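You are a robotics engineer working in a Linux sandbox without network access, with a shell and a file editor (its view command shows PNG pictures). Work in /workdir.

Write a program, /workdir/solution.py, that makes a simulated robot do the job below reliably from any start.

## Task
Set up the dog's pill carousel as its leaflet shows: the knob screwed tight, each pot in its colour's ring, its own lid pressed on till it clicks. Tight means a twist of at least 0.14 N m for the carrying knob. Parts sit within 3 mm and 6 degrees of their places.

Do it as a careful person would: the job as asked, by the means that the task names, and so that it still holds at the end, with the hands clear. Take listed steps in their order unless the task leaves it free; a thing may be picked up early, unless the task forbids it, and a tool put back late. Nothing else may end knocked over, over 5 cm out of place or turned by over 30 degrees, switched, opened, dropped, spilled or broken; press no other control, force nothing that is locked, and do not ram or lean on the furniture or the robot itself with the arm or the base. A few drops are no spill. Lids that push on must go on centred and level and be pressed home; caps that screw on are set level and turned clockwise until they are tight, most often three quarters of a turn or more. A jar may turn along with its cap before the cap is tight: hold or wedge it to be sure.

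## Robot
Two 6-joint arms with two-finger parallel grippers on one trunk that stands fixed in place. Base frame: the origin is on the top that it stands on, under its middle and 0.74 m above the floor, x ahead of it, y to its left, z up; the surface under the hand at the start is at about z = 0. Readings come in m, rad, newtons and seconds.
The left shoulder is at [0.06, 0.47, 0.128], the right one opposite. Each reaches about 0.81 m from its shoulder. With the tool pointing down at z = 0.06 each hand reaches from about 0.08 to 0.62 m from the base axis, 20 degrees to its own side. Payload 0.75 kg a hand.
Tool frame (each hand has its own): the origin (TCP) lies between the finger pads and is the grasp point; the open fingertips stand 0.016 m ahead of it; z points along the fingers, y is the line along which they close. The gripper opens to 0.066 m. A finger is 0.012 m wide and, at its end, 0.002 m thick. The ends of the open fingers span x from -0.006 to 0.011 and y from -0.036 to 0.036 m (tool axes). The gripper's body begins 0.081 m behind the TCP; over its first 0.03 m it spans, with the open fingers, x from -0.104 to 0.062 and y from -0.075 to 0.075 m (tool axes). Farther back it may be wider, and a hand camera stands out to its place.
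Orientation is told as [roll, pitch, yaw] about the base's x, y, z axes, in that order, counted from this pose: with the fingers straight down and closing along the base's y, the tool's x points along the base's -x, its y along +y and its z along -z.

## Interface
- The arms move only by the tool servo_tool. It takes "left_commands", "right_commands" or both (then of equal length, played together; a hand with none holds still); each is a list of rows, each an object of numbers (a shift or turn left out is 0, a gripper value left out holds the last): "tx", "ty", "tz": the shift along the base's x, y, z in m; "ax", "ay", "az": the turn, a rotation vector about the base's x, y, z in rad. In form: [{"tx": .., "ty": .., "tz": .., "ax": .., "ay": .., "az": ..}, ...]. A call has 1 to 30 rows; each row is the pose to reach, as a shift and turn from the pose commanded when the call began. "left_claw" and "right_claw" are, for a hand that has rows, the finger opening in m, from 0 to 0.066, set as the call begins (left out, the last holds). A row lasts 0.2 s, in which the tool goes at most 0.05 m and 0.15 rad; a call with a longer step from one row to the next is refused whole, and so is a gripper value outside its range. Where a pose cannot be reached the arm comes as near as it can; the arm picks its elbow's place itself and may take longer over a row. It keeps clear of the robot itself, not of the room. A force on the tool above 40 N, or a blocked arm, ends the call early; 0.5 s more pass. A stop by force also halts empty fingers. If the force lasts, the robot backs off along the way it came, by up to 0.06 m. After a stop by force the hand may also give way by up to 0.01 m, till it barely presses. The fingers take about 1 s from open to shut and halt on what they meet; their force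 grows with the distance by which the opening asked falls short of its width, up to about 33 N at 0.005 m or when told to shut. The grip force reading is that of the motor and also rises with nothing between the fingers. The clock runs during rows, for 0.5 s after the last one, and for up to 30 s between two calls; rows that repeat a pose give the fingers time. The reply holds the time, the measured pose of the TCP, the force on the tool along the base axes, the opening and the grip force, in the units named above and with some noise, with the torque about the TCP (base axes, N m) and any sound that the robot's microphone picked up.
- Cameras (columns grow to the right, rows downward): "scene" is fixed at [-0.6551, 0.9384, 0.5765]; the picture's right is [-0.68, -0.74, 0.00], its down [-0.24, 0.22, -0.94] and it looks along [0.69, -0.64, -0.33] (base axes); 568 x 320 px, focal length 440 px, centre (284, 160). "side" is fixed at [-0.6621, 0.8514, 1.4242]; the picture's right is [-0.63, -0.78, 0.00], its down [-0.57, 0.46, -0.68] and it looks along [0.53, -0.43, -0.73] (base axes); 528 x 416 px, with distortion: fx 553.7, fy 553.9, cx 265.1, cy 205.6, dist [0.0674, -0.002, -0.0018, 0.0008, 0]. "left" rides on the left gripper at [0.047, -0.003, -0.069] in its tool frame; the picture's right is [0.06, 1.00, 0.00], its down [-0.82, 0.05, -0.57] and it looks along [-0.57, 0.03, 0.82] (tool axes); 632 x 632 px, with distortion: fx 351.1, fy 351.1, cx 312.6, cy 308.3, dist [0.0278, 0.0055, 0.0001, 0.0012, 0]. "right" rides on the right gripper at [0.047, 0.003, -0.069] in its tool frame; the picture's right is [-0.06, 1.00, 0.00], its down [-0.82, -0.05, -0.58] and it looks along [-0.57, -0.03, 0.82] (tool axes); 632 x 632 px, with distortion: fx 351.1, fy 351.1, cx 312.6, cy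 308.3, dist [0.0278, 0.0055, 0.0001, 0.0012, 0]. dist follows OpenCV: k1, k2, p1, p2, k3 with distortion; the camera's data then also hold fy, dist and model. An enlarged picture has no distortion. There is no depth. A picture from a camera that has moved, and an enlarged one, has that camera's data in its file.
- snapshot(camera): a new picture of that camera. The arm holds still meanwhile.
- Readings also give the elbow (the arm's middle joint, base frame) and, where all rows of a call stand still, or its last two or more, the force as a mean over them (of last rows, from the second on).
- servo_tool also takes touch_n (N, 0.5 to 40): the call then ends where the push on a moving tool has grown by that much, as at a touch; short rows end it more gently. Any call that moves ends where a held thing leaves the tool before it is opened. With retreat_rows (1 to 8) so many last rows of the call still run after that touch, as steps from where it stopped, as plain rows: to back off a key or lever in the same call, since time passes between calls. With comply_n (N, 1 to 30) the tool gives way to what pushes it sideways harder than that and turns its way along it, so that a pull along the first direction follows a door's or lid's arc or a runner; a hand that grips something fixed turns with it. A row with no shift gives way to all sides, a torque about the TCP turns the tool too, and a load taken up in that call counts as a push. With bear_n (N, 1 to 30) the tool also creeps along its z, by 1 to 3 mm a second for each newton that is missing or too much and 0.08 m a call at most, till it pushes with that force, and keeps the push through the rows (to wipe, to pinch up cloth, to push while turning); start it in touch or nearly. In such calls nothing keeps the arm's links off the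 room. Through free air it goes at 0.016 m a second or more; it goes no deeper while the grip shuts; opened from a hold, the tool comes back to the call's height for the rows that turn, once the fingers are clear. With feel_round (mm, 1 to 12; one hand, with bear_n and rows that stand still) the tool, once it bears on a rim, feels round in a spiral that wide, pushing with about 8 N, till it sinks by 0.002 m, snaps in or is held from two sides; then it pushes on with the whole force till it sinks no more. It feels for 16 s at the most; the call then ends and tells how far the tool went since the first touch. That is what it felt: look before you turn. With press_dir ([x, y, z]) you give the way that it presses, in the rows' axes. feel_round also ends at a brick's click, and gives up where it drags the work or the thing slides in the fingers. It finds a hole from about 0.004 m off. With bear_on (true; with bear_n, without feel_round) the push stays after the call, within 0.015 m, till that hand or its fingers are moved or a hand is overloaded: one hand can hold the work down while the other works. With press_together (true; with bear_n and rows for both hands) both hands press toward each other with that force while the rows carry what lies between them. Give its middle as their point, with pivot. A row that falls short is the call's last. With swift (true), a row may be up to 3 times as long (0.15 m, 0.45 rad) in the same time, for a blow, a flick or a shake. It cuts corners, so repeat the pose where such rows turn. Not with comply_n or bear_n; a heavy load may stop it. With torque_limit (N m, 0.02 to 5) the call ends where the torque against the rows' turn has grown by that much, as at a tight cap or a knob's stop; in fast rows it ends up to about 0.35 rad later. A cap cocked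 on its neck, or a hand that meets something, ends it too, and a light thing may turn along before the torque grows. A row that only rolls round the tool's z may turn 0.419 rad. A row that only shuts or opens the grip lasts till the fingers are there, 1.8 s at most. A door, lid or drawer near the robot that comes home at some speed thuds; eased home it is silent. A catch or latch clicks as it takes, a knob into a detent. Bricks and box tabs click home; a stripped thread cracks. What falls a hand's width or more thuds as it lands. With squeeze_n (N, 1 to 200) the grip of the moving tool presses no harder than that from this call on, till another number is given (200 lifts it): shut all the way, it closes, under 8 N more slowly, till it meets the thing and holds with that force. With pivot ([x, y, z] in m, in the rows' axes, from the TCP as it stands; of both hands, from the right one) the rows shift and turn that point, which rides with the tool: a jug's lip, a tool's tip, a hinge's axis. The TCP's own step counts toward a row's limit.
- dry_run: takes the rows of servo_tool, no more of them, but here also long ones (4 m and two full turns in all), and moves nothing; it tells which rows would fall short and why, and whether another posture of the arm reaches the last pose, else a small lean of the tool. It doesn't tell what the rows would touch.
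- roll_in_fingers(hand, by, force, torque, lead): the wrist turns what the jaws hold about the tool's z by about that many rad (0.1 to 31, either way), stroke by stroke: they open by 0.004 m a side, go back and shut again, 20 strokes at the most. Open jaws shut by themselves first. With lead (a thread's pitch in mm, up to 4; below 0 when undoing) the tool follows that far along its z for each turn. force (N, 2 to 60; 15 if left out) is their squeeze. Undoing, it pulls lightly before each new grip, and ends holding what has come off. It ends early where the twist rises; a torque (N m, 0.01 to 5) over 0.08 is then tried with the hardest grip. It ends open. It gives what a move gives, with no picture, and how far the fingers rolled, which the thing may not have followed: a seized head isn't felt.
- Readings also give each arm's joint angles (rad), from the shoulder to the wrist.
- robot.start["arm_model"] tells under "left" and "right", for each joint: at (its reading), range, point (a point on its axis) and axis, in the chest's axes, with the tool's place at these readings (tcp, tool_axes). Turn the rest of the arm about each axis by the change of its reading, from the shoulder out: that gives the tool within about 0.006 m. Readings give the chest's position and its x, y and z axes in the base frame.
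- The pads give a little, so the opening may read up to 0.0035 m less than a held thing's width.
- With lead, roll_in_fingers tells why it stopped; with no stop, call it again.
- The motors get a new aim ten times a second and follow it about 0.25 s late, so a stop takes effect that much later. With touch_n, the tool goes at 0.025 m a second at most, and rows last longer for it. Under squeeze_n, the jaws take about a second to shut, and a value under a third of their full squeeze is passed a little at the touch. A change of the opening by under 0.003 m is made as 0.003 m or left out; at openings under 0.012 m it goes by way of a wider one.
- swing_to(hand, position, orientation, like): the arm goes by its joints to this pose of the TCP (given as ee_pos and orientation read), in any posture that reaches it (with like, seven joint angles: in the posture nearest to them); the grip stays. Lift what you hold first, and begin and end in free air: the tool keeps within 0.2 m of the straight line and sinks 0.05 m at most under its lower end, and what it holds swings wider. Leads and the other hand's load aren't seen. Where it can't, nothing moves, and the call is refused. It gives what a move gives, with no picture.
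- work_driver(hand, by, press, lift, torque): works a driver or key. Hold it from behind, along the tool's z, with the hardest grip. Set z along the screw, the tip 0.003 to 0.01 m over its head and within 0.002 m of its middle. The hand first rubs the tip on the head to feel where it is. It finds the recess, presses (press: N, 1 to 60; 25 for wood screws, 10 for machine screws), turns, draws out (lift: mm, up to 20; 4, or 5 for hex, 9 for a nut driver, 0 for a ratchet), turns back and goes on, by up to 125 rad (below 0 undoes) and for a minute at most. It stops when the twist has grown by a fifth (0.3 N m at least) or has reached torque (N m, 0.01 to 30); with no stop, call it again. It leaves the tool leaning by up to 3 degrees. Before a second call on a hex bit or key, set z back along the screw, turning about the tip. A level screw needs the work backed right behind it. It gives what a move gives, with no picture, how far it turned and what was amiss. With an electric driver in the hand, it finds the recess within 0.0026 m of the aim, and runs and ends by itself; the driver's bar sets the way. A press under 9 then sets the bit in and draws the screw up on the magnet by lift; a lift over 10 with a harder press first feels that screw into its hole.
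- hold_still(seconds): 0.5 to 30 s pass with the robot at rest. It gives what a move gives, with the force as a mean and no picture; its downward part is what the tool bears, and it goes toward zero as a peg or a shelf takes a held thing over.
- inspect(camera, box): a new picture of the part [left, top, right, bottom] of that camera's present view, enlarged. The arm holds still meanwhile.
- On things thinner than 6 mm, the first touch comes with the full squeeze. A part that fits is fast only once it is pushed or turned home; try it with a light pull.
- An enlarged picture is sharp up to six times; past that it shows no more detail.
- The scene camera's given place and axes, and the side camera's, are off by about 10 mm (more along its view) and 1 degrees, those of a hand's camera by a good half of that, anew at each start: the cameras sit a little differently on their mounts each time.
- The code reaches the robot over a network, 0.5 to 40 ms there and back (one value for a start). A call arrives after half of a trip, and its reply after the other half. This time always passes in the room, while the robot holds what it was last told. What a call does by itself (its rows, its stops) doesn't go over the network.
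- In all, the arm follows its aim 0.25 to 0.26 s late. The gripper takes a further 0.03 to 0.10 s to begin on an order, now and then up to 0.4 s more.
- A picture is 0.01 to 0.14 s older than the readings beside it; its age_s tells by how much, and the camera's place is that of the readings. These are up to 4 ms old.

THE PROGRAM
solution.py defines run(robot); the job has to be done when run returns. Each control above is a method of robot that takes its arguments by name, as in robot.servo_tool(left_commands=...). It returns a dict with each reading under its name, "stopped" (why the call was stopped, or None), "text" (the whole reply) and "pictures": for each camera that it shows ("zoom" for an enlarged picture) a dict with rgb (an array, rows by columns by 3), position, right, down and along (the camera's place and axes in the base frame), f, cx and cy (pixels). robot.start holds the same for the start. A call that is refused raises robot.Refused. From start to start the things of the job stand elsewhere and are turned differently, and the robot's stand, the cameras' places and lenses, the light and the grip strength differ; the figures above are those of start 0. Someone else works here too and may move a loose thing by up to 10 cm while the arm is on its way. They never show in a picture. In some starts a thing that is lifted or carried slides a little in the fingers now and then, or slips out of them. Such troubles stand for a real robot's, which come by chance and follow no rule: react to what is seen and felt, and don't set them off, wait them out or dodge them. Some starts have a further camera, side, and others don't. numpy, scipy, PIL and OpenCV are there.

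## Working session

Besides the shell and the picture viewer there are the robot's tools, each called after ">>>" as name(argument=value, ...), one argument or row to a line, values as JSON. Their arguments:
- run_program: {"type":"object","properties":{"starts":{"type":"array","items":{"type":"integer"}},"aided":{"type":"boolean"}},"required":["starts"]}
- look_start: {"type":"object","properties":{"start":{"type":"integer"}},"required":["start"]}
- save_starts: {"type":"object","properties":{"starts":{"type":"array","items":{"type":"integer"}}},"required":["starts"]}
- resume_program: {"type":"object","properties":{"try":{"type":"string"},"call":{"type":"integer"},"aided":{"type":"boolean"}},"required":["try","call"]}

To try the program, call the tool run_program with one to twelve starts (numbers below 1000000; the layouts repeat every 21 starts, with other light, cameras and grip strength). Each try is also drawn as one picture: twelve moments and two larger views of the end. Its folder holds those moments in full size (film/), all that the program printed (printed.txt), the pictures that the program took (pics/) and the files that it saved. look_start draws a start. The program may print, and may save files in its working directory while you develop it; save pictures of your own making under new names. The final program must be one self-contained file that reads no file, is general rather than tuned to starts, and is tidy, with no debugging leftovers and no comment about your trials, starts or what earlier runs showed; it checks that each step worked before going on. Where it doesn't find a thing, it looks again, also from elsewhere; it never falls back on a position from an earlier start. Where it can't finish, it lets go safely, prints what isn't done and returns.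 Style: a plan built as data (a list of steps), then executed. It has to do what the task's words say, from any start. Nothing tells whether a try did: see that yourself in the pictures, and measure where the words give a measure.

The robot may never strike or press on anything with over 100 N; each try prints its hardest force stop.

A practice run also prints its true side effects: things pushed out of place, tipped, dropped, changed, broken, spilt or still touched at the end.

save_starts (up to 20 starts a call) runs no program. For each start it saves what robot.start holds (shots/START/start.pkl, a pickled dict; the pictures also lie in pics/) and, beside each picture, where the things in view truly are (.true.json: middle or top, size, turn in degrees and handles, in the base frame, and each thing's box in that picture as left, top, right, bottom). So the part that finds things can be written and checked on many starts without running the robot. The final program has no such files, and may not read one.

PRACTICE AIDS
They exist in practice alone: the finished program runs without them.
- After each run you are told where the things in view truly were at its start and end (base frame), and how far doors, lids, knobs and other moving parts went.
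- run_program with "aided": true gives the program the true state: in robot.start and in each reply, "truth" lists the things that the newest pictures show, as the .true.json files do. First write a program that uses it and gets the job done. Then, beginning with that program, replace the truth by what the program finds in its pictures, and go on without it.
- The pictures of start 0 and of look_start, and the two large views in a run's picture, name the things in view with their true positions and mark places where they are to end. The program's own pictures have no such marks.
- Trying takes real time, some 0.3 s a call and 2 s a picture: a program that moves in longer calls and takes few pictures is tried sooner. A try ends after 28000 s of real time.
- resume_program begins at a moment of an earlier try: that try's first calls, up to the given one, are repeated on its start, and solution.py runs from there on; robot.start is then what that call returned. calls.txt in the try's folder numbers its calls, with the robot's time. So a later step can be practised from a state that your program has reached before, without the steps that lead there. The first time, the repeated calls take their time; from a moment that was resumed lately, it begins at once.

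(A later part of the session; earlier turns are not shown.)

```bash
cd /workdir && cat src/p4_bench.py src/p5_job.py
```

```text
# ------------------------------------------------------------------------------ the bench

LID_DEPTH = 0.009
MAP_CELL = 0.01
MAP_X, MAP_Y = np.arange(0.0, 0.9, MAP_CELL), np.arange(-0.9, 0.9, MAP_CELL)


@dataclass(eq=False)
class Part:
    kind: str
    colour: str
    pose: np.ndarray = None
    seated: bool = False
    clicked: bool = False
    lift: float = 0.0  # how far a seated part still is above its place
    last_seen: np.ndarray = None
    tried: list = field(default_factory=list)  # tool poses that have been used on it

    def __str__(self):
        return "the knob" if self.kind == "knob" else f"the {self.colour} {self.kind}"

    @property
    def seat(self):
        """Where it belongs, in the base's frame."""
        if self.kind == "knob":
            return pose(UP * BASE_TOP)
        return raised(ring_pose(self.colour), BASE_TOP + (HEIGHT["pot"] - LID_DEPTH) * (self.kind == "lid"))

    @property
    def middle(self):
        return self.pose[:3, 3] + self.pose[:3, 2] * HEIGHT[self.kind] / 2

    def lose(self):
        if self.pose is not None:
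            self.last_seen = self.middle
        self.pose, self.seated = None, False

    def solids(self, where=np.eye(4)):
        return part_solids(self.kind, self.colour, where)

    def right_way_round(self, view, where, others):
        """Whether the end that faces the camera is open or shut as it should be; None if that does not show.

        An open end is darker than its rim. So may a lid's top be in the hand's shadow, but that bears the day's name.
        """
        top = (view.pose[:3, 3] - where[:3, 3]) @ where[:3, 2] > 0
        face = where @ pose(UP * HEIGHT[self.kind] * top)
        sight = view.pose[:3, 3] - face[:3, 3]
        inside, rim = (view.brightness(face, RADIUS[self.kind] - inset, others) for inset in (0.0077, 0.0016))
        if self.kind == "knob" or min(len(inside), len(rim)) < 20 or unit(sight) @ face[:3, 2] * (2 * top - 1) < 0.3:
            return None
        bright, lid = np.percentile(rim, 75), self.kind == "lid"
        shut = np.median(inside) > 0.8 * bright or (lid and view.strokes(face) > 0.07 * bright)
        return bool(shut == (lid == top))

    def looks_right(self, view, where, others):
        """Its own colour has to prevail, and it has to be the right way round; of the knob both ends have to show."""
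        if self.kind == "knob":
            return view.shows(placed(where, np.outer([0.005, HEIGHT["knob"] - 0.005], UP))).all()
        patch = view.silhouette(self.solids(where)) > 0
        colour = max(COLOURS, key=lambda name: view.masks[name][patch].sum())
        return colour == self.colour and self.right_way_round(view, where, others)


def centred(kind, middle, axes):
    return pose(middle - axes[:, 2] * HEIGHT[kind] / 2, axes)


def lying(kind, middle, yaw):
    """The pose of a part on its side on the table, with its axis heading that way and its own x axis up."""
    droop = 0.04 if kind == "knob" else 0
    axes = about(2, yaw) @ about(1, droop) @ np.array([[0, 0, 1], [0, -1, 0], [1, 0, 0]])
    return centred(kind, middle * [1, 1, 0] + UP * (RADIUS[kind] - droop * HEIGHT[kind] / 2), axes)


def resting(kind, where):
    """The nearest pose in which a part stands or lies on the table."""
    middle = where[:3, 3] + where[:3, 2] * HEIGHT[kind] / 2
    if abs(where[2, 2]) < 0.7:
        return lying(kind, middle, heading(where[:3, 2]))
    axes = swing(where[:3, 2], UP * np.sign(where[2, 2])) @ where[:3, :3]
    return centred(kind, middle * [1, 1, 0] + UP * HEIGHT[kind] / 2, axes)


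def on_table(kind, where):
    rest = resting(kind, where)
    return abs(where[2, 3] - rest[2, 3]) < 0.006 and where[:3, 2] @ rest[:3, 2] > 0.99


def doubt_of(kind, where, spread):
    """How a loose part that is about in this pose may differ from it, along and about its own axes."""
    if not on_table(kind, where):
        return [spread, spread, spread, 25 * spread, 25 * spread, 1e-4]
    if abs(where[2, 2]) > 0.7:
        return [spread, spread, 0.0007, 0.004, 0.004, 1e-4]
    return [0.0007, spread, spread, 25 * spread, 0.004, 1e-4]


class Bench:
    """What is known about the table: the base, the parts, the robot's own fixtures and the backdrop."""

    def __init__(self, shoulders):
        self.base = None
        self.parts = {(kind, colour): Part(kind, colour) for kind in ("pot", "lid") for colour in COLOURS}
        self.parts["knob", "grey"] = Part("knob", "grey")
        self.fixtures = [Solid(pose(), [(0, 0.048), (0.05, 0.048)], None),
                         Solid(pose(rotation=about(1, -0.27)), [(0, 0.036), (0.7, 0.036)], None)]
        for shoulder in shoulders:
            foot = pose(shoulder * [1, 1, 0])
            self.fixtures += [Solid(foot, [(0, 0.105), (0.02, 0.105)], None),
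                              Solid(foot, [(0, 0.065), (0.16, 0.065)], None)]
        self.bare = np.zeros((len(MAP_Y), len(MAP_X)), np.uint8)
        self.backdrop = np.full(len(MAP_Y), 0.4)

    def move_base(self, where):
        self.base = where
        for part in self.parts.values():
            if part.seated:
                part.pose = where @ raised(part.seat, part.lift)

    def loose(self, without=()):
        parts = [part for part in self.parts.values() if part.pose is not None and not part.seated]
        return [solid for part in parts if part not in without for solid in part.solids(part.pose)]

    def carousel(self, without=()):
        """The base with all that is seated on it, in its own frame."""
        parts = [part for part in self.parts.values() if part.seated and part not in without]
        return base_solids() + [solid for part in parts for solid in part.solids(raised(part.seat, part.lift))]

    def solids(self, without=()):
        return self.loose(without) + (shifted(self.base, self.carousel(without)) if self.base is not None else [])

    def accounted_for(self, view, solids):
        """A mask of these solids of the carousel, of the robot, and of any part that has just been made out."""
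        return view.explained | view.silhouette(shifted(self.base, solids), 2) | view.silhouette(self.fixtures, 4)

    def patches(self, view, part):
        """Patches of the part's colour that may be the part; white passes for the knob's grey."""
        return view.blobs(part.colour, self.accounted_for(view, self.carousel()[0 if part.kind == "knob" else 1:]))

    def usual_poses(self, view, part):
        """Poses on the table that would explain the picture: the knob on its side, the other parts upright."""
        if part.kind == "knob":
            yield from view.search_knob(0, self.accounted_for(view, self.carousel()))
            return
        for blob in filter(view.amid_table, self.patches(view, part)):
            depth = cv2.distanceTransform(blob, cv2.DIST_L2, 5)
            for _ in range(2):
                _, radius, _, centre = cv2.minMaxLoc(depth)
                spot = view.on_plane(centre, HEIGHT[part.kind] / 2)[0]
                if 0.008 < radius * view.local(spot)[2] / view.focal[0] < 0.03:
                    yield pose(spot * [1, 1, 0])
                cv2.circle(depth, centre, round(1.5 * radius), 0, -1)

    def fallen_poses(self, view, part):
        """Poses that would explain the picture if the part has fallen: any way up, on the table or the carousel."""
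        kind, half = part.kind, HEIGHT[part.kind] / 2

        def over_base(point):
            return norm((point - self.base[:3, 3])[:2]) < BASE_RADIUS + 0.04

        for floor in (0.01, BASE_TOP, RING_TOP) if kind == "knob" else ():
            guesses = view.search_knob(floor, self.accounted_for(view, []))
            yield from (guess for guess in guesses if over_base(guess[:3, 3]))
        for floor in (BASE_TOP, RING_TOP) if kind == "knob" else ():
            yield from view.search_standing_knob(raised(self.base, floor))
        for blob in self.patches(view, part):
            centre = np.argwhere(blob).mean(0)[::-1]
            spot = view.on_plane(centre, half)[0]
            if not 0.015 < blob.sum() ** 0.5 * view.local(spot)[2] / view.focal[0] < 0.09:
                continue
            floors = [0, BASE_TOP, RING_TOP, BASE_TOP + HEIGHT["pot"]]
            for floor in floors if over_base(spot) else floors[:1] if view.amid_table(blob) else []:
                upright, lower = (view.on_plane(centre, floor + height)[0] for height in (half, RADIUS[kind]))
                yield from (centred(kind, upright, axes) for axes in (np.eye(3), FINGERS_DOWN))
                yield from (raised(lying(kind, lower, yaw), floor) for yaw in YAWS[::3])

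    def spot(self, view, part, fallen=False):
        """The best fit of a loose part in this picture, or None; a pot and its lid compete for the same patches.

        Of a fallen part neither end may show. A close fit then has to do, and may be the wrong way round.
        """
        rivals = [rival for rival in self.parts.values() if rival.colour == part.colour and not rival.seated]
        others = self.solids(rivals)

        def convinces(rival, fit):
            verdict = fit.support > 0.5 and fit.count > 25 and rival.looks_right(view, fit.pose, others)
            return fallen and fit.support > 0.75 if verdict is None else verdict

        def fits(rival):
            guesses = [*self.usual_poses(view, rival), *(self.fallen_poses(view, rival) if fallen else [])]
            found = [view.fit(rival.solids(), guess, doubt_of(rival.kind, guess, 0.01), 0.008, others)
                     for guess in guesses if norm(view.local(guess[:3, 3])) < 0.6]
            return [fit for fit in found if convinces(rival, fit)]

        own = fits(part)
        for other in [fit for rival in rivals if own and rival is not part for fit in fits(rival)]:
            own = [fit for fit in own if fit.support > other.support or norm((fit.pose - other.pose)[:2, 3]) > 0.025]
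        return max(own, key=lambda fit: fit.support, default=None)

    def map_table(self, view):
        """Note where bare table is seen. The backdrop (leaflet, wall) begins where it ends, row by row."""
        cells = np.stack(np.meshgrid(MAP_X, MAP_Y, [0.0]), -1)[:, :, 0]
        clear = cv2.morphologyEx(view.masks["table"], cv2.MORPH_OPEN, round_kernel(4))
        self.bare |= view.sample(clear, view.pixels(cells)) & (norm(cells - view.pose[:3, 3], axis=2) < 0.7)
        self.bare |= distance_to(Solid(self.base, DISC, None), cells) < 0.02
        hidden = cv2.morphologyEx(1 - self.bare, cv2.MORPH_OPEN, round_kernel(4)) & (MAP_X > 0.4)
        self.backdrop = np.where(hidden.any(1), MAP_X[hidden.argmax(1)], MAP_X[-1])

    def clearance(self, tools, points, without=()):
        """For each tool pose, the least distance of these points of the hand from anything on the table."""
        points = placed(tools, points)
        gap = np.full(points.shape[:-1], 1.0)
        low, high = points.reshape(-1, 3).min(0) - 0.17, points.reshape(-1, 3).max(0) + 0.17
        for solid in self.solids(without) + self.fixtures:
            if (solid.pose[:2, 3] > low[:2]).all() and (solid.pose[:2, 3] < high[:2]).all():
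                gap = np.minimum(gap, distance_to(solid, points))
        nearest = np.min([np.roll(self.backdrop, k) for k in range(-2, 3)], 0)
        limit = np.minimum(np.interp(points[..., 1], MAP_Y, nearest) + 0.35 * points[..., 2], max(nearest.max(), 0.6))
        return np.minimum(gap, limit - points[..., 0]).min(-1)

    def free_spots(self, part, shoulders, radius):
        """Places near the part where that radius of table is open, well within reach from these shoulders."""
        spots = np.stack(np.meshgrid(np.arange(0.08, 0.5, 0.03), np.arange(-0.6, 0.6, 0.03), [0.0]), -1).reshape(-1, 3)
        reach = norm((spots[:, None] - shoulders)[..., :2], axis=2)
        room = self.clearance(pose(spots), np.array([UP * 0.01]), [part]) - radius
        cost = (norm(spots - part.middle, axis=1) + 10 * np.maximum(0.05 - room, 0)
                + 10 * np.maximum(np.abs(reach - 0.41) - 0.11, 0).max(1))
        cost[room < 0.012] = np.inf
        chosen = []
        while len(chosen) < 6 and np.isfinite(cost.min()):
            chosen.append(spots[cost.argmin()])
            cost[norm(spots - chosen[-1], axis=1) < 0.05] = np.inf
        return np.reshape(chosen, (-1, 3))
# ------------------------------------------------------------------------------ getting about

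BASE_DOUBT = [0.02] * 3 + [0.1] * 3
DRAWN_IN = [-0.16, 1.7, 0, 1.6]
# Where a hand looks from to cover its side of the table: azimuth and radius from the shoulder, height, lean.
SWEEP = np.array([(-0.3, 0.2, 0.27, 0.3), (0.35, 0.3, 0.3, 0.1), (0.95, 0.36, 0.28, 0.1),
                  (0.8, 0.22, 0.27, 0.3), (1.5, 0.24, 0.27, 0.3), (2.1, 0.24, 0.27, 0.45)])


class Explorer:
    """Both arms at the bench: moving clear of things, and looking for them."""

    def __init__(self, robot):
        self.arms = [Arm(robot, side) for side in ("left", "right")]
        self.bench = Bench([arm.shoulder for arm in self.arms])
        self.dice = np.random.default_rng(0)

    def other(self, arm):
        return self.arms[arm is self.arms[0]]

    def nearest_first(self, point):
        return sorted(self.arms, key=lambda arm: norm(point - arm.shoulder))

    def gap(self, arm, tools, points, part):
        """For each tool pose, how far these points of the hand stay from everything but the table and the part."""
        return np.minimum(self.bench.clearance(tools, points, [part]), arm.guard_gap(tools, points))

    def room(self, arm, tools):
        """Clearance of the hand and its load from things and from the layer over the table, at each tool pose."""
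        points = [BODY_POINTS, both_fingers(arm.width)]
        if arm.load:
            points += [placed(arm.in_hand, rim_points(profile, 10)) for profile in SHAPES[arm.load.kind]]
        points = np.vstack(points)
        return np.minimum(self.gap(arm, tools, points, arm.load), lowest(tools, points) - 0.02)

    def routes(self, arm, ends):
        """Joint paths between two tool poses: ever higher arcs, then drawn in, then by way of some third posture."""
        first, last = arm.inverse(ends)

        def tops(heights):
            return np.clip(arm.inverse(np.array(list(map(raised, ends, heights)))), JOINT_LOW, JOINT_HIGH)

        for height in (0, 0.08, 0.11, 0.14, 0.18, 0.23):
            yield np.array([first, *tops(np.maximum(height - ends[:, 2, 3], 0)), last])
        up, down = tops(np.maximum(0.15 - ends[:, 2, 3], 0))
        yield np.array([first, up, np.r_[up[0], DRAWN_IN, up[5]], np.r_[down[0], DRAWN_IN, down[5]], down, last])
        for _ in range(80):
            up, down = tops(self.dice.uniform(0, 0.1, 2))
            via = up + (down - up) * self.dice.random(6) + self.dice.normal(0, 0.15, 6)
            yield np.array([first, up, np.clip(via, JOINT_LOW, JOINT_HIGH), down, last])

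    def travel(self, arm, goal):
        """Take the hand to a pose, by the first route that keeps clear of everything."""
        ends = np.array([arm.pose, goal])
        at_ends = self.room(arm, ends)
        best = (-np.inf, None)
        for route in self.routes(arm, ends):
            path = arm.spaced(route, 0.015)
            tools = arm.forward(path)
            away = norm((tools[:, None] - ends)[..., :2, 3], axis=2)
            spare = (self.room(arm, tools) - np.minimum((at_ends - 0.002 + 0.3 * away).min(1), 0.025)).min()
            best = max(best, (spare, path), key=lambda option: option[0])
            if spare >= 0:
                break
        if best[0] < 0: log('  route', round(best[0], 4), at_ends.round(3), arm.inverse(ends).round(2).tolist())
        if best[0] < -0.012:
            raise Trouble(f"the {arm.side} arm has no clear way")
        arm.follow(best[1][1:])

    def park(self, arm):
        """Lift the hand and swing it aside, out of the other arm's way."""
        goal = pose(arm.shoulder * [1, 1, 0] + [0.25, 0, 0.24], hand_axes(0, 0))
        if arm.miss(goal) > 0.04:
            self.travel(arm, goal)

    def viewpoints(self, arm, target, distances, leans):
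        """Clear tool poses within reach, from which the target shows between the fingers."""
        ray = arm.camera[:3, :3] @ unit([0, -0.3, 1])
        yaw, lean, distance = (grid.ravel() for grid in np.meshgrid(YAWS[::2], leans, distances))
        axes = hand_axes(yaw, lean)
        tools = pose(target - (axes @ (arm.camera[:3, 3] + distance[:, None] * ray)[..., None])[..., 0], axes)
        tools = tools[arm.reaches(tools) & ((axes @ ray)[:, 2] < -0.6) & (tools[:, 2, 3] > 0.09)]
        return tools[self.room(arm, tools) > 0.025] if len(tools) else tools

    def sweep(self, arm, stray=0):
        """Pictures from high up that cover the arm's side of the table."""
        self.park(self.other(arm))
        strays = stray * self.dice.uniform(-1, 1, SWEEP.shape) * [0.3, 0.03, 0.02, 0.2]
        for azimuth, radius, height, lean in SWEEP + strays:
            axes = about(2, azimuth * arm.inward)
            self.travel(arm, pose(arm.shoulder * [1, 1, 0] + axes @ [radius, 0, height], axes @ hand_axes(0, lean)))
            yield arm.look()

    def views_of(self, point, distance, count):
        """Pictures of a place on the table from several sides, the handiest first."""
        arm = self.nearest_first(point)[0]
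        self.park(self.other(arm))
        tools = self.viewpoints(arm, point * [1, 1, 0], [distance], (0.6, 0.4, 0.2, 0, -0.2))
        for _ in range(count):
            if len(tools):
                chosen = tools[norm(arm.inverse(tools) - arm.q, axis=1).argmin()]
                tools = tools[tools[:, :3, 1] @ chosen[:3, 1] < 0.3]
                self.travel(arm, chosen)
                yield arm.look()

    def search(self, point):
        """Pictures for finding a lost thing: of the place where it was, then of the whole table."""
        if point is not None:
            yield from self.views_of(point, 0.3, 3)
        for arm in self.arms if point is None else self.nearest_first(point):
            yield from self.sweep(arm, stray=1)

    def find(self, part):
        """Look for a part; near where it was last seen, it may have fallen."""
        for view in self.search(part.last_seen):
            fit = self.bench.spot(view, part, fallen=part.last_seen is not None)
            if fit:
                part.pose = fit.pose
                log('  found', part, part.middle.round(3), part.pose[:3, 2].round(2), round(fit.support, 2))
                return
        raise Trouble(f"{part} is not to be seen")

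    def spot_base(self, view):
        """Fit the base wherever it shows in the picture."""
        guess = view.search_base()
        fit = None if guess is None else view.fit(self.bench.carousel(), guess, BASE_DOUBT, 0.02, self.bench.loose())
        return fit if fit and fit.support > 0.35 and fit.count > 150 else None

    def find_base(self):
        for view in self.search(self.bench.base[:3, 3]):
            fit = self.spot_base(view)
            if fit:
                self.bench.move_base(level(fit.pose))
                log('  found base', fit.pose[:3, 3].round(3), round(fit.support, 2))
                return
        raise Trouble("the base is not to be seen")

    def calibrate(self, arm):
        """Look at the base from many postures, and solve for the arm's errors. Returns the base's pose."""
        self.park(self.other(arm))
        sightings = []

        def note(view):
            fit = self.spot_base(view)
            if fit:
                sightings.append(sighting(view, fit))
                solution = solve_errors(arm, sightings)
                arm.errors = solution.errors
                self.bench.move_base(solution.base)
                self.bench.map_table(view)
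                log('calib', arm.side, round(fit.support, 2), round(solution.misfit, 2), solution.base[:2, 3].round(4), arm.q.round(2))
            return fit

        for _ in range(16):
            if not sightings and not any(map(note, chain([arm.look()], self.sweep(arm), self.sweep(arm, stray=1)))):
                raise Trouble("the base is not to be seen")
            tools = self.viewpoints(arm, self.bench.base[:3, 3], (0.19, 0.25, 0.33), np.arange(-0.6, 0.9, 0.2))
            joints = arm.inverse(tools) * [1, 1, 1, 1, 1, 0.4]
            used = np.array([q for q, _, _ in sightings]) * [1, 1, 1, 1, 1, 0.4]
            self.travel(arm, tools[norm(joints[:, None] - used, axis=2).min(1).argmax()])
            if not note(arm.look()):
                any(map(note, self.sweep(arm)))
            if len(sightings) >= 9:
                arm.calibrated = True
                return self.bench.base
        raise Trouble(f"the {arm.side} arm could not be calibrated")

    def agree(self, bases, tolerance):
        """No arm can tell the offset of its own waist; choose both so that they see the base at one place."""
        def turned(offsets):
            return [pose(arm.shoulder, about(2, offset)) @ pose(-arm.shoulder) @ bases[arm]
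                    for arm, offset in zip(self.arms, offsets)]

        def misfit(offsets):
            left, right = turned(offsets)
            return np.r_[untwist(inv(left) @ right)[[0, 1, 5]] / [0.001, 0.001, 0.004], offsets / ERROR_DOUBT[0]]

        best = least_squares(misfit, np.zeros(2))
        log('agree', best.x, best.cost)
        if best.cost > tolerance:
            return False
        for arm, offset in zip(self.arms, best.x):
            arm.errors[0] += offset
        self.bench.move_base(turned(best.x)[1])
        return True

    def calibrate_arms(self):
        """Calibrate each arm, and once more if they disagree, as they do when the base is moved in between."""
        left, right = self.arms
        bases = {left: self.calibrate(left)}
        for arm, tolerance in ((right, 15), (left, 40), (right, np.inf)):
            bases[arm] = self.calibrate(arm)
            if self.agree(bases, tolerance):
                return

    def survey(self):
        """Look the table over, again if any part is missing; note where it is bare and where the loose parts are."""
        self.bench.bare[:] = 0
        best = {}
        for stray in (0, 1, 1):
            for view in chain(*(self.sweep(arm, stray) for arm in self.arms[::-1])):
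                self.bench.map_table(view)
                for key, part in self.bench.parts.items():
                    fit = None if part.seated else self.bench.spot(view, part)
                    if fit and fit.support * fit.count ** 0.25 > best.get(key, 0):
                        best[key], part.pose = fit.support * fit.count ** 0.25, fit.pose
            log(self.bench.base[:3, 3].round(4), [(str(p), None if p.pose is None else p.middle.round(3).tolist()) for p in self.bench.parts.values()])
            if all(part.pose is not None for part in self.bench.parts.values()):
                return
```

```bash
cd /workdir && cat src/p6_hands.py
```

```text
# ------------------------------------------------------------------------------ handling

PAD = np.array([0.0, 0.0, 0.01])
HOVER = 0.045
# Where parts are gripped: how far up their axis, and how wide they are there.
HOLDS = {"pot": (0.022, 0.036), "lid": (0.0085, 0.0424),
         "knob": (0.067, 0.0316), "shaft": (0.036, 0.016), "foot": (0.005, 0.036)}
SPINS = pose(rotation=about(2, YAWS))
ASKEW_DOUBT = [0.006] * 3 + [0.2, 0.2, 1e-4]
HELD_DOUBT = np.array([0.0015, 0.001, 0.004, 0.01, 0.06, 1e-4])


def leans_round(best, spread, step, weight):
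    """Angles between a grip and its part's axis, each with a penalty that grows from the best one on."""
    offsets = sorted(np.arange(-round(spread / step), round(spread / step) + 1) * step, key=abs)
    return [(way * (best + offset), weight * abs(offset)) for offset in offsets for way in ((-1, 1) if best else (1,))]


SEATING_LEANS = leans_round(0, 0.48, 0.08, 4)
STANDING_LEANS = leans_round(0, 0.88, 0.08, 4)
RIGHTING_LEANS = leans_round(1.0, 0.4, 0.1, 2)
LYING_LEANS = leans_round(np.pi / 2, 0.6, 0.15, 2)
TURNING_LEANS = leans_round(0.75 * np.pi, 0.1, 0.05, 2)

Move = namedtuple("Move", "cost arm span pick put seating", defaults=(None,) * 5)
NO_MOVE = Move(np.inf)


def grip_on(hold, lean):
    """The tool's pose in a part's frame; the fingers close along the part's y axis."""
    height, pad = HOLDS[hold][0], PAD
    if hold in ("pot", "lid"):
        height, pad = height + 0.007 * abs(np.sin(lean)), PAD + [TIP[0], 0, 0]
        if abs(lean) > 0.65 * np.pi:
            height = HEIGHT[hold] - height
    return pose(UP * height, hand_axes(0, lean)) @ pose(-pad)


class Handler(Explorer):
    """Choosing grips, and picking and putting parts by eye."""

    def cost(self, arm, tools, part, span, margin):
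        """How awkward each tool pose is for taking or leaving a part; infinite where it is impossible.

        The margin is the room that is wanted beside the fingers. Poses that have been tried before cost more.
        """
        cost = np.full(len(tools), np.inf)
        good = (np.abs(tools[:, 2, 1]) < 0.52) & (lowest(tools, BODY_POINTS) > 0.01)
        good &= (lowest(tools, both_fingers(span + 0.016)) > 0) & arm.reaches(tools) & arm.reaches(raised(tools, 0.02))
        if good.any():
            tools, q = tools[good], arm.inverse(tools[good])
            body = np.minimum(self.gap(arm, tools, BODY_POINTS, part), lowest(tools, BODY_POINTS))
            fingers = self.gap(arm, tools, both_fingers(span + 0.005), part)
            cramped = np.maximum(1 - body / 0.025, 0) ** 2 + np.maximum(1 - fingers / margin, 0) ** 2
            strained = 3 * np.maximum(0.75 - q[:, 2], 0) + 2 * np.maximum(0.5 - q[:, 4], 0) + 0.02 * q[:, 5] ** 2
            repeated = sum(norm(steps(used, tools) / np.repeat([0.015, 0.3], 3), axis=1) < 1 for used in part.tried)
            cost[good] = (np.where((body > 0.002) & (fingers > 0), 0, np.inf)
                          + 3 * cramped + strained + 3 * np.abs(tools[:, 2, 1]) + repeated)
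        return cost

    def put_cost(self, arm, puts, part, span, seating):
        """At a ring, the camera is best outside the base, from where it sees the other rings."""
        cost = self.cost(arm, puts, part, span, 0.008 if seating else 0.015)
        if seating and part.kind != "knob":
            cost += 0.5 - 0.5 * puts[:, :3, 0] @ self.bench.base[:3, :3] @ unit(part.seat[:3, 3] * [1, 1, 0])
        return cost

    def opening_for(self, arm, tool, part, span):
        """The opening that leaves the fingers as far from the part as from anything else."""
        def slack(opening):
            fingers = both_fingers(opening)
            sunk = abs(tool[2, 1]) > 0.1 and lowest(tool, fingers) < 0.0005
            return min((opening - span) / 2, self.gap(arm, tool[None], fingers, part)[0], 0 if sunk else 1)

        return max(np.minimum(span + np.arange(0.006, 0.031, 0.002), OPEN), key=slack)

    def plan(self, arm, part, goals, leans, hold, seating=False):
        """The easiest way for the arm to take the part and bring it to one of these poses."""
        best, span = NO_MOVE, HOLDS[hold][1]
        for lean, penalty in leans:
            if penalty < best.cost and len(goals):
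                grips = SPINS @ grip_on(hold, lean)
                picks, puts = part.pose @ grips, np.vstack([goal @ grips for goal in goals])
                taking = penalty + self.cost(arm, picks, part, span, 0.02)
                if taking.min() < best.cost:
                    leaving = self.put_cost(arm, puts, part, span, seating)
                    best = cheapest([best, Move(taking.min() + leaving.min(), arm, span, picks[taking.argmin()],
                                                puts[leaving.argmin()], seating)])
        return best

    def best_at_seat(self, part, shut=False):
        """The arm and tool pose that work most easily on the part's seat: in a grip, or with shut fingers."""
        best, span = NO_MOVE, 0 if shut else HOLDS[part.kind][1]
        for lean, penalty in SEATING_LEANS[:1] if part.kind == "knob" else SEATING_LEANS:
            puts = self.bench.base @ raised(part.seat, 0.02 * shut) @ SPINS @ grip_on(part.kind, lean)
            for arm in self.arms if penalty < best.cost else []:
                cost = penalty + self.put_cost(arm, puts, part, span, True)
                best = cheapest([best, Move(cost.min(), arm, span, None, puts[cost.argmin()], True)])
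        return best

    def stands(self, part, arms):
        """Poses in which the part can be stood on the table, within reach of these arms."""
        return pose(self.bench.free_spots(part, [arm.shoulder for arm in arms], RADIUS[part.kind]))

    def beds(self, part, arm):
        """Poses in which the part can be laid on its side, such that the arm can stand it up from there."""
        return [lying(part.kind, spot, heading(spot - arm.shoulder) + angle)
                for spot in self.bench.free_spots(part, [arm.shoulder], 0.04) for angle in (-1.6, 1.6)]

    def choose(self, part, bother):
        """The part's next move: to its seat, or to where it is easier to take, if that is worth the bother."""
        ideal, kind = self.best_at_seat(part), part.kind
        if not ideal.arm:
            return NO_MOVE
        log('  ideal', ideal.arm.side, round(ideal.cost, 2))

        def to_stand(leans):
            return cheapest(self.plan(arm, part, self.stands(part, [arm, ideal.arm]), leans, kind) for arm in self.arms)

        def to_bed(leans, hold):
            return cheapest(self.plan(arm, part, self.beds(part, arm), leans, hold) for arm in self.arms)

        if tilt(part.pose) > 0.75 * np.pi:
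            return to_bed(TURNING_LEANS, kind)
        if tilt(part.pose) > 0.25 * np.pi:
            move, extra = to_stand(RIGHTING_LEANS), 3 * bother
            other = to_bed(LYING_LEANS, "shaft" if kind == "knob" else kind) if move.cost > extra else NO_MOVE
            if kind == "knob" and min(move.cost, other.cost) > extra:
                other = cheapest([other, to_bed(LYING_LEANS, "foot"), to_bed(LYING_LEANS, "knob")])
        else:
            leans = SEATING_LEANS[:1] if kind == "knob" else SEATING_LEANS
            move = cheapest(self.plan(arm, part, [self.bench.base @ part.seat], leans, kind, True) for arm in self.arms)
            extra = ideal.cost + bother
            other = to_stand(STANDING_LEANS) if move.cost > extra else NO_MOVE
        return other if other.cost + extra < move.cost else move

    def fetch(self, part):
        """Take a part in a grip that can seat it; it may have to be stood up or brought nearer first."""
        for bother in (0.8, 2, 4, 8, 16):
            if part.pose is None:
                self.find(part)
            if on_table(part.kind, part.pose):
                part.pose = resting(part.kind, part.pose)
            move = self.choose(part, bother)
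            if not move.arm:
                break
            log(part, 'direct' if move.seating else 'relay', move.arm.side, round(move.cost, 2), 'lean', np.arccos(np.clip(-move.pick[:3, 2] @ part.pose[:3, 2], -1, 1)).round(2), 'at', part.middle.round(3), 'to', move.put[:3, 3].round(3), 'q', move.arm.inverse(np.array([move.pick, move.put])).round(2).tolist(), 't', move.arm.reply['clock'])
            self.pick(part, move)
            if move.seating:
                return move
            self.set_down(move.arm, move.put)
        part.lose()
        raise Trouble(f"there is no good grip on {part}")

    def refit(self, view, part, search):
        """Bring a loose part's pose up to date; it has to be about where it was."""
        before, others = part.pose, self.bench.solids([part])
        fit = view.fit(part.solids(), before, doubt_of(part.kind, before, 0.005), search, others)
        log('  refit', round(fit.support, 2), fit.count, (untwist(inv(part.pose) @ fit.pose) * 1000).round(1))
        if fit.support < 0.7:
            askew = view.fit(part.solids(), before, ASKEW_DOUBT, 0.012, others)
            log('  askew?', round(askew.support, 2), (untwist(inv(part.pose) @ askew.pose) * 1000).round(1))
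            fit = askew if askew.support > max(fit.support + 0.25, 0.6) else fit
        if fit.support < 0.35:
            fit = self.bench.spot(view, part, fallen=True)
        if not fit:
            part.lose()
            raise Trouble(f"{part} is not where it was")
        part.pose = pose(fit.pose[:3, 3], swing(before[:3, 2], fit.pose[:3, 2]) @ before[:3, :3])
        if norm(part.pose[:3, 3] - before[:3, 3]) > 0.02 or part.pose[:3, 2] @ before[:3, 2] < 0.95:
            log('  now', part.middle.round(3), part.pose[:3, 2].round(2), round(fit.support, 2))
            raise Trouble(f"{part} has moved")

    def glance(self, view, known):
        """Note any other loose parts that show nearby in the picture, as they may have been moved."""
        view.explained = view.silhouette(known.solids(known.pose), 4)
        for part in self.bench.parts.values():
            fit = None if part.seated or part is known else self.bench.spot(view, part)
            if fit and fit.support > 0.65 and norm(fit.pose[:2, 3] - view.tool[:2, 3]) < 0.15:
                if part.pose is None or norm(fit.pose[:3, 3] - part.pose[:3, 3]) > 0.008: log('  glance', part, None if part.pose is None else part.pose[:3, 3].round(3), fit.pose[:3, 3].round(3), round(fit.support, 2))
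                part.pose = fit.pose

    def pick(self, part, move):
        arm, relative = move.arm, inv(part.pose) @ move.pick
        part.tried += [move.pick, move.put]
        self.park(self.other(arm))
        arm.claw(self.opening_for(arm, move.pick, part, move.span))
        self.travel(arm, raised(move.pick, HOVER))
        view = arm.look()
        self.refit(view, part, 0.012)
        self.glance(view, part)
        if part.right_way_round(view, part.pose, self.bench.solids([part])) is False:
            part.pose = part.pose @ pose(UP * HEIGHT[part.kind], FINGERS_DOWN)
            raise Trouble(f"{part} is the other way round")
        if self.bench.clearance((part.pose @ relative)[None], both_fingers(arm.opening), [part]) < -0.002:
            raise Trouble(f"something is in the way of {part}")
        arm.settle(raised(part.pose @ relative, 0.03), (arm.opening - move.span) / 7, 3)
        arm.slide(raised(part.pose @ relative, 0.005))
        self.refit(arm.look(), part, 0.004)
        arm.settle(part.pose @ relative, 0.001)
        log('  at grip', (untwist(inv(part.pose @ relative) @ arm.pose) * 1000).round(1), round(arm.opening, 3))
        if arm.miss(part.pose @ relative) > 0.004:
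            raise Trouble(f"the hand does not get to {part}")
        if not arm.grip(move.span):
            raise Trouble(f"the fingers missed {part}")
        view = arm.look()
        self.refit(view, part, 0.003)
        arm.load, arm.in_hand = part, inv(view.tool) @ part.pose
        arm.slide(raised(arm.pose, 0.025))
        self.check_load(arm, arm.look())

    def check_load(self, arm, view):
        """Measure how the part lies in the fingers; tells whether that shows clearly."""
        part = arm.load
        guess, others = view.tool @ arm.in_hand, self.bench.solids([part])
        fit = view.fit(part.solids(), guess, [1e-4] * 3 + [1e-3] * 3, 0.0005, others)
        loose = view.fit(part.solids(), guess, HELD_DOUBT, 0.004, others)
        if max(fit.support, loose.support) < 0.35:
            loose = view.fit(part.solids(), guess, 3 * HELD_DOUBT, 0.01, others)
        log('  held', round(fit.support, 2), round(loose.support, 2), fit.count, (untwist(inv(guess) @ loose.pose) * 1000).round(1), arm.width)
        slid = loose.support > fit.support + 0.25
        if slid:
            fit = loose
            arm.in_hand = inv(view.tool) @ fit.pose
            log('  SLID')
        part.pose = view.tool @ arm.in_hand
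        if not arm.holding or (fit.support < 0.15 and fit.count > 20):
            raise Trouble(f"{part} has slipped")
        return fit.support > (0.6 if slid else 0.28) or fit.count <= 20

    def check_base(self, view, search=0.004, without=()):
        """Bring the base's pose up to date. It may have turned a little, but has to be about where it was."""
        base, body = self.bench.base, self.bench.carousel(without)
        others = self.bench.loose() + [solid for part in without if part.seated for solid in part.solids(part.pose)]
        fit = view.fit(body, base, [0.003, 0.003, 0.001, 0.004, 0.004, 0.02], search, others)
        log('  base', round(fit.support, 2), fit.count, (untwist(inv(base) @ fit.pose) * 1000).round(1))
        if fit.support < 0.4:
            guesses = base @ pose(rotation=about(2, np.linspace(-0.6, 0.3, 7)))
            fits = [view.fit(body, guess, [0.01, 0.01, 0.001, 0.004, 0.004, 0.1], 0.012, others) for guess in guesses]
            fit = max([fit] + fits, key=lambda option: option.support)
            log('  base again', round(fit.support, 2), fit.count, (untwist(inv(base) @ fit.pose) * 1000).round(1))
        if fit.support < 0.28:
            raise Trouble("the base is not where it was")
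        self.bench.move_base(fit.pose)

    @staticmethod
    def aligned(arm, goal):
        """The tool pose, nearest to the present one, that brings the held part into the goal's place and axis."""
        now = arm.pose @ arm.in_hand
        return pose(goal[:3, 3], swing(now[:3, 2], goal[:3, 2]) @ now[:3, :3]) @ inv(arm.in_hand)

    def let_go(self, arm):
        """Open the fingers as far as there is room, and lift them straight off the part."""
        part, arm.load = arm.load, None
        log('  before', (arm.pose[:3, 3] * 1000).round(1))
        arm.relax()
        held = arm.pose
        part.pose = held @ arm.in_hand
        arm.claw(self.opening_for(arm, held, part, arm.span))
        log('  let go', (held[:3, 3] * 1000).round(1), (untwist(inv(held) @ arm.pose) * 1000).round(1), round(arm.opening, 3))
        arm.follow(arm.inverse(np.array([raised(held, height) for height in (0.002, 0.015, 0.03, HOVER)])), 0.007)
        log('  lifted', (untwist(inv(raised(held, HOVER)) @ arm.pose) * 1000).round(1))

    def set_down(self, arm, put):
        """Put the held part on the table."""
        part = arm.load
        spot = resting(part.kind, put @ arm.in_hand)
        self.travel(arm, raised(put, 0.03))
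        view = arm.look()
        self.check_load(arm, view)
        self.glance(view, part)
        if self.bench.clearance(spot[None], np.vstack([rim_points(p, 12) for p in SHAPES[part.kind]]), [part]) < 0.002:
            raise Trouble(f"the place meant for {part} is taken")
        goal = self.aligned(arm, spot)
        arm.settle(raised(goal, 0.006), 0.002)
        arm.slide(raised(goal, -0.002), free=False)
        log('  down', (untwist(inv(goal) @ arm.pose) * 1000).round(1), arm.reply[arm.side + '_contact_force'])
        self.let_go(arm)
        part.pose = resting(part.kind, part.pose)
```

```bash
cd /workdir && cat src/p7_steps.py
```

```text
# ------------------------------------------------------------------------------ the job

# How far above its place a part first meets its seat, and where it comes to rest before it is pressed or screwed.
ENTRY = {"pot": RING_TOP - BASE_TOP, "lid": LID_DEPTH, "knob": STUD_TOP - BASE_TOP}
REST = {"pot": 0.0, "lid": 0.002, "knob": 0.0073}
EASY_REACH = 0.555
PITCH = 0.00125
ROLL_LIMIT = 2.7
TIGHT = 0.14
WRIST_FRICTION = 0.08
ATTEMPTS = 7


def is_home(offset):
    return norm(offset[:2]) < 0.0022 and offset[2] < 0.0024 and norm(offset[3:5]) < 0.07


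class Job(Handler):
    """The steps of the plan. Each checks its own result, raises Trouble if that is not right, and can be repeated."""

    def __init__(self, robot):
        super().__init__(robot)
        self.shaken, self.undone = True, []

    def hover_over(self, part):
        """Bring the handiest hand over a part's seat. Returns its arm."""
        move = self.best_at_seat(part, shut=True)
        if not move.arm:
            raise Trouble(f"no hand gets to the place of {part}")
        self.park(self.other(move.arm))
        self.travel(move.arm, raised(move.put, 0.035))
        return move.arm

    def draw_base_near(self):
        """If the base stands too far off, hook the shut fingers into its nearest ring and draw it in."""
        bench = self.bench
        for _ in range(3):
            shoulder = self.nearest_first(bench.base[:3, 3])[0].shoulder
            way = (shoulder - bench.base[:3, 3]) * [1, 1, 0]
            if norm(way) < EASY_REACH:
                return
            pulls = about(2, np.array([0, -0.25, 0.25, -0.5, 0.5])) @ unit(way) * (norm(way) - EASY_REACH + 0.02)
            room = [min(distance_to(solid, bench.base[:3, 3] + pull) for solid in bench.loose()) for pull in pulls]
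            pull = pulls[np.minimum(room, BASE_RADIUS + 0.02).argmax()]
            pot = min((bench.parts["pot", colour] for colour in COLOURS),
                      key=lambda part: -(bench.base @ part.seat)[:3, 3] @ pull)
            arm = self.hover_over(pot)
            self.check_base(arm.look(), 0.012)
            hook, slack = arm.tips_at((bench.base @ pot.seat)[:3, 3] + UP * 0.005), 0.012 * unit(pull)
            arm.claw(0)
            arm.settle(raised(hook, 0.015), 0.002)
            arm.slide(hook)
            arm.slide(pose(pull + slack) @ hook, free=False)
            arm.slide(pose(pull) @ hook, free=False)
            arm.slide(raised(pose(pull) @ hook, HOVER))
            arm.claw(OPEN)
            self.find_base()
        raise Trouble("the base does not come nearer")

    def insert(self, part):
        """Fetch a part and lower it into its seat. Returns the arm, which still holds it."""
        move = self.fetch(part)
        arm, entry, rest = move.arm, ENTRY[part.kind], REST[part.kind]
        self.travel(arm, raised(move.put, entry + 0.035))
        self.line_up(arm, entry + 0.012, 0.003, search=0.012)
        arm.heard = ""
        for attempt in range(4):
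            goal = self.line_up(arm, entry + 0.003, 0.0008)
            arm.slide(raised(goal, max(entry - 0.006, rest - 0.001)), 0.004, free=False)
            log('  enter', ((arm.pose - goal)[:3, 3] * 1000).round(1), arm.reply[arm.side + '_contact_force'])
            arm.sink(7)
            aside, above = norm((arm.pose - goal)[:2, 3]), (arm.pose - goal)[2, 3]
            log('  rest', ((arm.pose - goal)[:3, 3] * 1000).round(1), arm.reply[arm.side + '_contact_force'])
            if above > rest + 0.0015 and "snap" not in arm.heard and aside < 0.0015 * (1 + attempt):
                arm.feel_in()
                log('  felt', ((arm.pose - goal)[:3, 3] * 1000).round(1), arm.reply[arm.side + '_contact_force'])
                arm.sink(7)
                aside, above = norm((arm.pose - goal)[:2, 3]), (arm.pose - goal)[2, 3]
                log('  rest', ((arm.pose - goal)[:3, 3] * 1000).round(1), arm.reply[arm.side + '_contact_force'])
            if part.kind == "knob" and above < rest - 0.003:
                raise Trouble("the knob has missed its stud")
            if (above < rest + 0.002 and aside < 0.005) or "snap" in arm.heard:
                return arm
            arm.slide(raised(arm.pose, entry + 0.01 - above))
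        raise Trouble(f"{part} does not go in")

    def line_up(self, arm, height, within, search=0.004):
        """Bring the held part that high over its seat, by eye. Returns the tool pose that seats it."""
        part, view = arm.load, arm.look()
        clear = self.check_load(arm, view)
        if not clear or (part.kind == "knob" and norm((grip_on("knob", 0) @ arm.in_hand)[:3, 3]) > 0.004):
            raise Trouble(f"{part} has slid in the fingers")
        self.check_base(view, search)
        goal = self.aligned(arm, self.bench.base @ part.seat)
        arm.settle(raised(goal, height), within, 5)
        log('  over', ((arm.pose - goal)[:3, 3] * 1000).round(1))
        if arm.miss(raised(goal, height)) > within + 0.004:
            raise Trouble(f"{part} does not get over its place")
        return goal

    def release(self, arm):
        arm.load.seated = True
        self.let_go(arm)
        self.bench.move_base(self.bench.base)

    def offset(self, view, part):
        """How a seated pot or lid lies against its place, along and about its axes; None if that does not show."""
        self.check_base(view, 0.008, [part])
        seat, others = self.bench.base @ part.seat, self.bench.solids([part])
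        fit = view.fit(part.solids(), part.pose, [0.001, 0.001, 0.002, 0.03, 0.03, 1e-4], 0.003, others)
        if fit.support < 0.6:
            doubt = [0.004] * 3 + [0.15, 0.15, 1e-4]
            askew = max((view.fit(part.solids(), raised(part.pose, lift), doubt, 0.008, others)
                         for lift in (0, 0.005, 0.011)), key=lambda option: option.support)
            log('  askew?', round(fit.support, 2), round(askew.support, 2), (untwist(inv(seat) @ askew.pose) * 1000).round(1))
            fit = askew if askew.support > max(fit.support + 0.25, 0.5) else fit
        log('  seat', part, round(fit.support, 2), fit.count, (untwist(inv(seat) @ fit.pose) * 1000).round(1), part.looks_right(view, fit.pose, others))
        if fit.support > 0.25 and (part.kind == "pot" or part.clicked or part.looks_right(view, fit.pose, others)):
            return untwist(inv(seat) @ fit.pose)
        return None

    def examine(self, arm, part):
        """A seated part's offset, as seen from where the hand is, or else from other sides."""
        for view in chain([arm.look()], self.views_of(part.middle, 0.2, 3)):
            offset = self.offset(view, part)
            if offset is not None:
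                return offset
        part.lose()
        raise Trouble(f"{part} is not in its place")

    def unseat(self, part, offset):
        """Note that a part has to be taken up again from where it has stuck."""
        part.seated, part.pose = False, self.bench.base @ part.seat @ twist(offset)
        raise Trouble(f"{part} sits askew")

    # ---- the knob

    def fit_knob(self, knob):
        if not knob.seated:
            arm = self.insert(knob)
            knob.lift = REST["knob"]
            self.stroke(arm, knob, WRIST_FRICTION)
            self.release(arm)
        self.tighten(knob)

    @staticmethod
    def screw(arm, knob, pace, count, **options):
        """Roll the wrist clockwise in so many rows, following the thread down. Tells whether it was stopped."""
        before = arm.command[5]
        rolls = np.unique(np.minimum(before + pace * np.arange(1, count + 1), ROLL_LIMIT))
        rows = np.tile(arm.command, (len(rolls), 1))
        rows[:, 5] = rolls
        sinking = pose(np.outer(before - rolls, UP * PITCH / (2 * np.pi)))
        stopped = arm.servo(arm.inverse(sinking @ arm.forward(rows)), **options)
        knob.lift -= (arm.command[5] - before) * PITCH / (2 * np.pi)
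        log('  turn', arm.q[5].round(2), arm.reply[arm.side + '_contact_force'], arm.reply[arm.side + '_moment'], 'lift', round(knob.lift * 1000, 1))
        if stopped and "torque" not in stopped:
            raise Trouble(f"the {arm.side} arm was stopped: {stopped}")
        return bool(stopped)

    def stroke(self, arm, knob, friction):
        """Turn the held knob to the end of the wrist's range; tells whether it got tight before that.

        Where the twist rises, it goes on in small steps. The knob is tight when the twist is well above
        what is asked, or stays above that for so long that the base must be turning along.
        """
        while arm.command[5] < ROLL_LIMIT - 0.01:
            if self.screw(arm, knob, 0.14 if knob.lift > 0.002 else 0.06, MOST_ROWS, torque_limit=0.2):
                twists = []
                while arm.command[5] < ROLL_LIMIT - 0.01 and (len(twists) < 6 or np.median(twists[-5:]) > TIGHT):
                    self.screw(arm, knob, 0.008, 2)
                    twists.append(arm.torque - friction)
                    if twists[-1] > 2.5 * TIGHT or len(twists) > 45:
                        return True
        return False

    def tighten(self, knob):
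        """Turn the knob down its thread, stroke by stroke."""
        arm, frictions = self.nearest_first(knob.middle)[0], [WRIST_FRICTION]

        def grip():
            q = arm.inverse(knob.pose @ grip_on("knob", 0))
            return arm.forward(np.r_[q[:5], -ROLL_LIMIT])

        def measure():
            view = arm.look()
            self.check_base(view, 0.008, [knob])
            fit = view.fit(knob.solids(), knob.pose, [0.0003, 0.0003, 0.002, 0.003, 0.003, 1e-4], 0.003)
            log('  knob', round(fit.support, 2), fit.count, 'lift', round(knob.lift * 1000, 1), (untwist(inv(self.bench.base @ knob.seat) @ fit.pose) * 1000).round(1))
            if fit.support > 0.25:
                knob.lift = max((inv(self.bench.base @ knob.seat) @ fit.pose)[2, 3], 0)
            self.bench.move_base(self.bench.base)

        self.park(self.other(arm))
        arm.claw(0.05)
        self.travel(arm, raised(grip(), 0.03))
        measure()
        for _ in range(14):
            arm.follow(arm.inverse(grip()), 0.045)
            frictions.append(abs(arm.torque))
            measure()
            arm.settle(grip(), 0.001, 3)
            if not arm.grip(HOLDS["knob"][1]):
                knob.lose()
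                raise Trouble("the knob is not on its stud")
            tight = self.stroke(arm, knob, max(np.median(frictions), WRIST_FRICTION))
            arm.relax()
            arm.claw(0.05)
            self.bench.move_base(self.bench.base)
            if tight:
                arm.slide(raised(arm.pose, 0.03))
                measure()
                if knob.lift > 0.0025:
                    raise Trouble("the knob jams above its seat")
                knob.lift = 0.0
                return
        raise Trouble("the knob does not get tight")

    # ---- pots and lids

    def seat_pot(self, pot):
        if pot.seated:
            arm = self.hover_over(pot)
        else:
            arm = self.insert(pot)
            self.release(arm)
        offset = self.examine(arm, pot)
        if not is_home(offset):
            self.unseat(pot, offset)

    def close_lid(self, lid):
        if lid.seated:
            arm = self.hover_over(lid)
        else:
            arm = self.insert(lid)
            self.release(arm)
            lid.clicked = "snap" in arm.heard
        offset = self.examine(arm, lid)
        if not (lid.clicked and is_home(offset)) and (lid.clicked or offset[2] < 0.006):
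            offset = self.examine(self.push_on(lid, offset), lid)
        if not lid.clicked and offset[2] > 0.004:
            self.unseat(lid, offset)
        if not (lid.clicked and is_home(offset)):
            raise Trouble(f"{lid} is not home")

    def push_on(self, lid, offset):
        """Press a lid with the shut fingertips, at its high side if it is tilted, till it clicks. Returns the arm."""
        arm = self.hover_over(lid)
        self.check_base(arm.look(), 0.008, [lid])
        side = np.clip(0.12 * np.array([-offset[4], offset[3]]), -0.01, 0.01)
        goal = arm.tips_at(placed(self.bench.base @ lid.seat @ twist(offset), np.array([[*side, HEIGHT["lid"]]]))[0])
        arm.claw(0)
        arm.settle(raised(goal, 0.008), 0.0015, 3)
        arm.heard = ""
        arm.slide(raised(goal, -0.001), 0.004, free=False)
        with suppress(Trouble):
            for force in (6, 10, 14) if lid.clicked else (8, 14, 20, 25, 29, 33, 36):
                arm.press(force)
                log('  press', force, ((arm.pose - goal)[:3, 3] * 1000).round(1), arm.reply[arm.side + '_contact_force'], arm.reply[arm.side + '_moment'])
                if "snap" in arm.heard or (goal - arm.pose)[2, 3] > 0.008 + max(offset[2], 0):
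                    break
        arm.relax()
        lid.clicked |= "snap" in arm.heard
        arm.slide(raised(arm.pose, HOVER))
        arm.claw(OPEN)
        return arm

    # ---- running the plan

    @staticmethod
    def back_off(arm):
        """Take an arm in hand and lift it clear. It keeps what it carries, and lets go of anything else."""
        arm.adrift = True
        arm.anchor()
        if arm.load and not arm.holding:
            arm.load.pose = arm.pose @ arm.in_hand
            arm.load.lose()
            arm.load = None
        if not arm.load and arm.opening < arm.width - 0.008:
            arm.claw(min(arm.width + 0.008, OPEN))
        if arm.pose[2, 3] < 0.12:
            arm.slide(raised(arm.pose, 0.04))
        if not arm.load:
            arm.claw(OPEN)

    def put_aside(self, arm):
        """Put what the hand holds on open table, by touch."""
        part = arm.load
        goals = [*self.stands(part, [arm]), *(self.beds(part, arm) if part.kind == "knob" else [])]
        puts = np.vstack([goal @ SPINS for goal in goals]) @ inv(arm.in_hand)
        costs = self.put_cost(arm, puts, part, arm.span, False)
        self.travel(arm, raised(puts[np.lexsort((puts[:, 2, 2], costs))[0]], 0.02))
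        arm.lower_to_touch()
        self.let_go(arm)
        part.pose = resting(part.kind, part.pose)

    def recover(self):
        """Lift the hands clear, make sure of the base, and put down what is still held."""
        for arm in self.arms:
            self.back_off(arm)
        if all(arm.calibrated for arm in self.arms):
            with suppress(Trouble):
                self.find_base()
        for arm in self.arms:
            if arm.load:
                self.put_aside(arm)

    def stand_back(self):
        for arm in self.arms:
            self.park(arm)

    def round_order(self):
        """The colours in turn round the base, ending at the handiest ring, since the last one has the least room."""
        if "survey the table" in self.undone:
            return COLOURS
        finished = copy(self)
        finished.bench = deepcopy(self.bench)
        for part in finished.bench.parts.values():
            part.seated = True
        first = 1 + np.argmin([finished.best_at_seat(finished.bench.parts["lid", colour]).cost for colour in COLOURS])
        return COLOURS[first:] + COLOURS[:first]

    def perform(self, step):
        """Do a step, recovering and trying again after whatever goes wrong; tells whether it got done."""
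        for _ in range(0 if step.needs in self.undone else ATTEMPTS):
            try:
                log('STEP', step.name, _dump(self, step.name))
                if self.shaken:
                    self.recover()
                self.shaken = True
                step.action(self, *(self.bench.parts[key] for key in step.parts))
                self.shaken = False
                return True
            except Exception as trouble:
                print(f"{step.name}: {trouble}")
                log('TROUBLE', step.name, str(trouble)[:150], max(arm.reply['clock'] for arm in self.arms), '' if isinstance(trouble, Trouble) else __import__('traceback').format_exc())
        return False

    def execute(self, plan):
        """Do the steps in order. One that fails gets another turn at the end of its stage, when there is more room."""
        for _, stage in groupby(plan, key=lambda step: step.stage):
            put_off = [step for step in stage if not self.perform(step)]
            self.undone += [step.name for step in put_off if not self.perform(step)]


Step = namedtuple("Step", "stage name action parts needs", defaults=((), None))
OPENING_STEPS = [
    Step("arms", "calibrate the arms", Job.calibrate_arms),
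    Step("table", "survey the table", Job.survey, (), "calibrate the arms"),
    Step("base", "have the base within reach", Job.draw_base_near, (), "survey the table"),
    Step("knob", "screw the knob tight", Job.fit_knob, [("knob", "grey")], "survey the table"),
]


def closing_steps(colours):
    return [
        *(Step("pots", f"seat the {c} pot", Job.seat_pot, [("pot", c)], "survey the table") for c in colours),
        *(Step("lids", f"press the {c} lid on", Job.close_lid, [("lid", c)], f"seat the {c} pot") for c in colours),
        *(Step("check", f"check the {c} lid", Job.close_lid, [("lid", c)], f"press the {c} lid on") for c in colours),
        Step("end", "take the hands clear", Job.stand_back),
    ]


def run(robot):
    job = Job(robot)
    job.execute(OPENING_STEPS)
    job.execute(closing_steps(job.round_order()))
    print("Not done: " + "; ".join(job.undone) if job.undone else "The pill carousel is set up.")
    log('END', job.undone)
```

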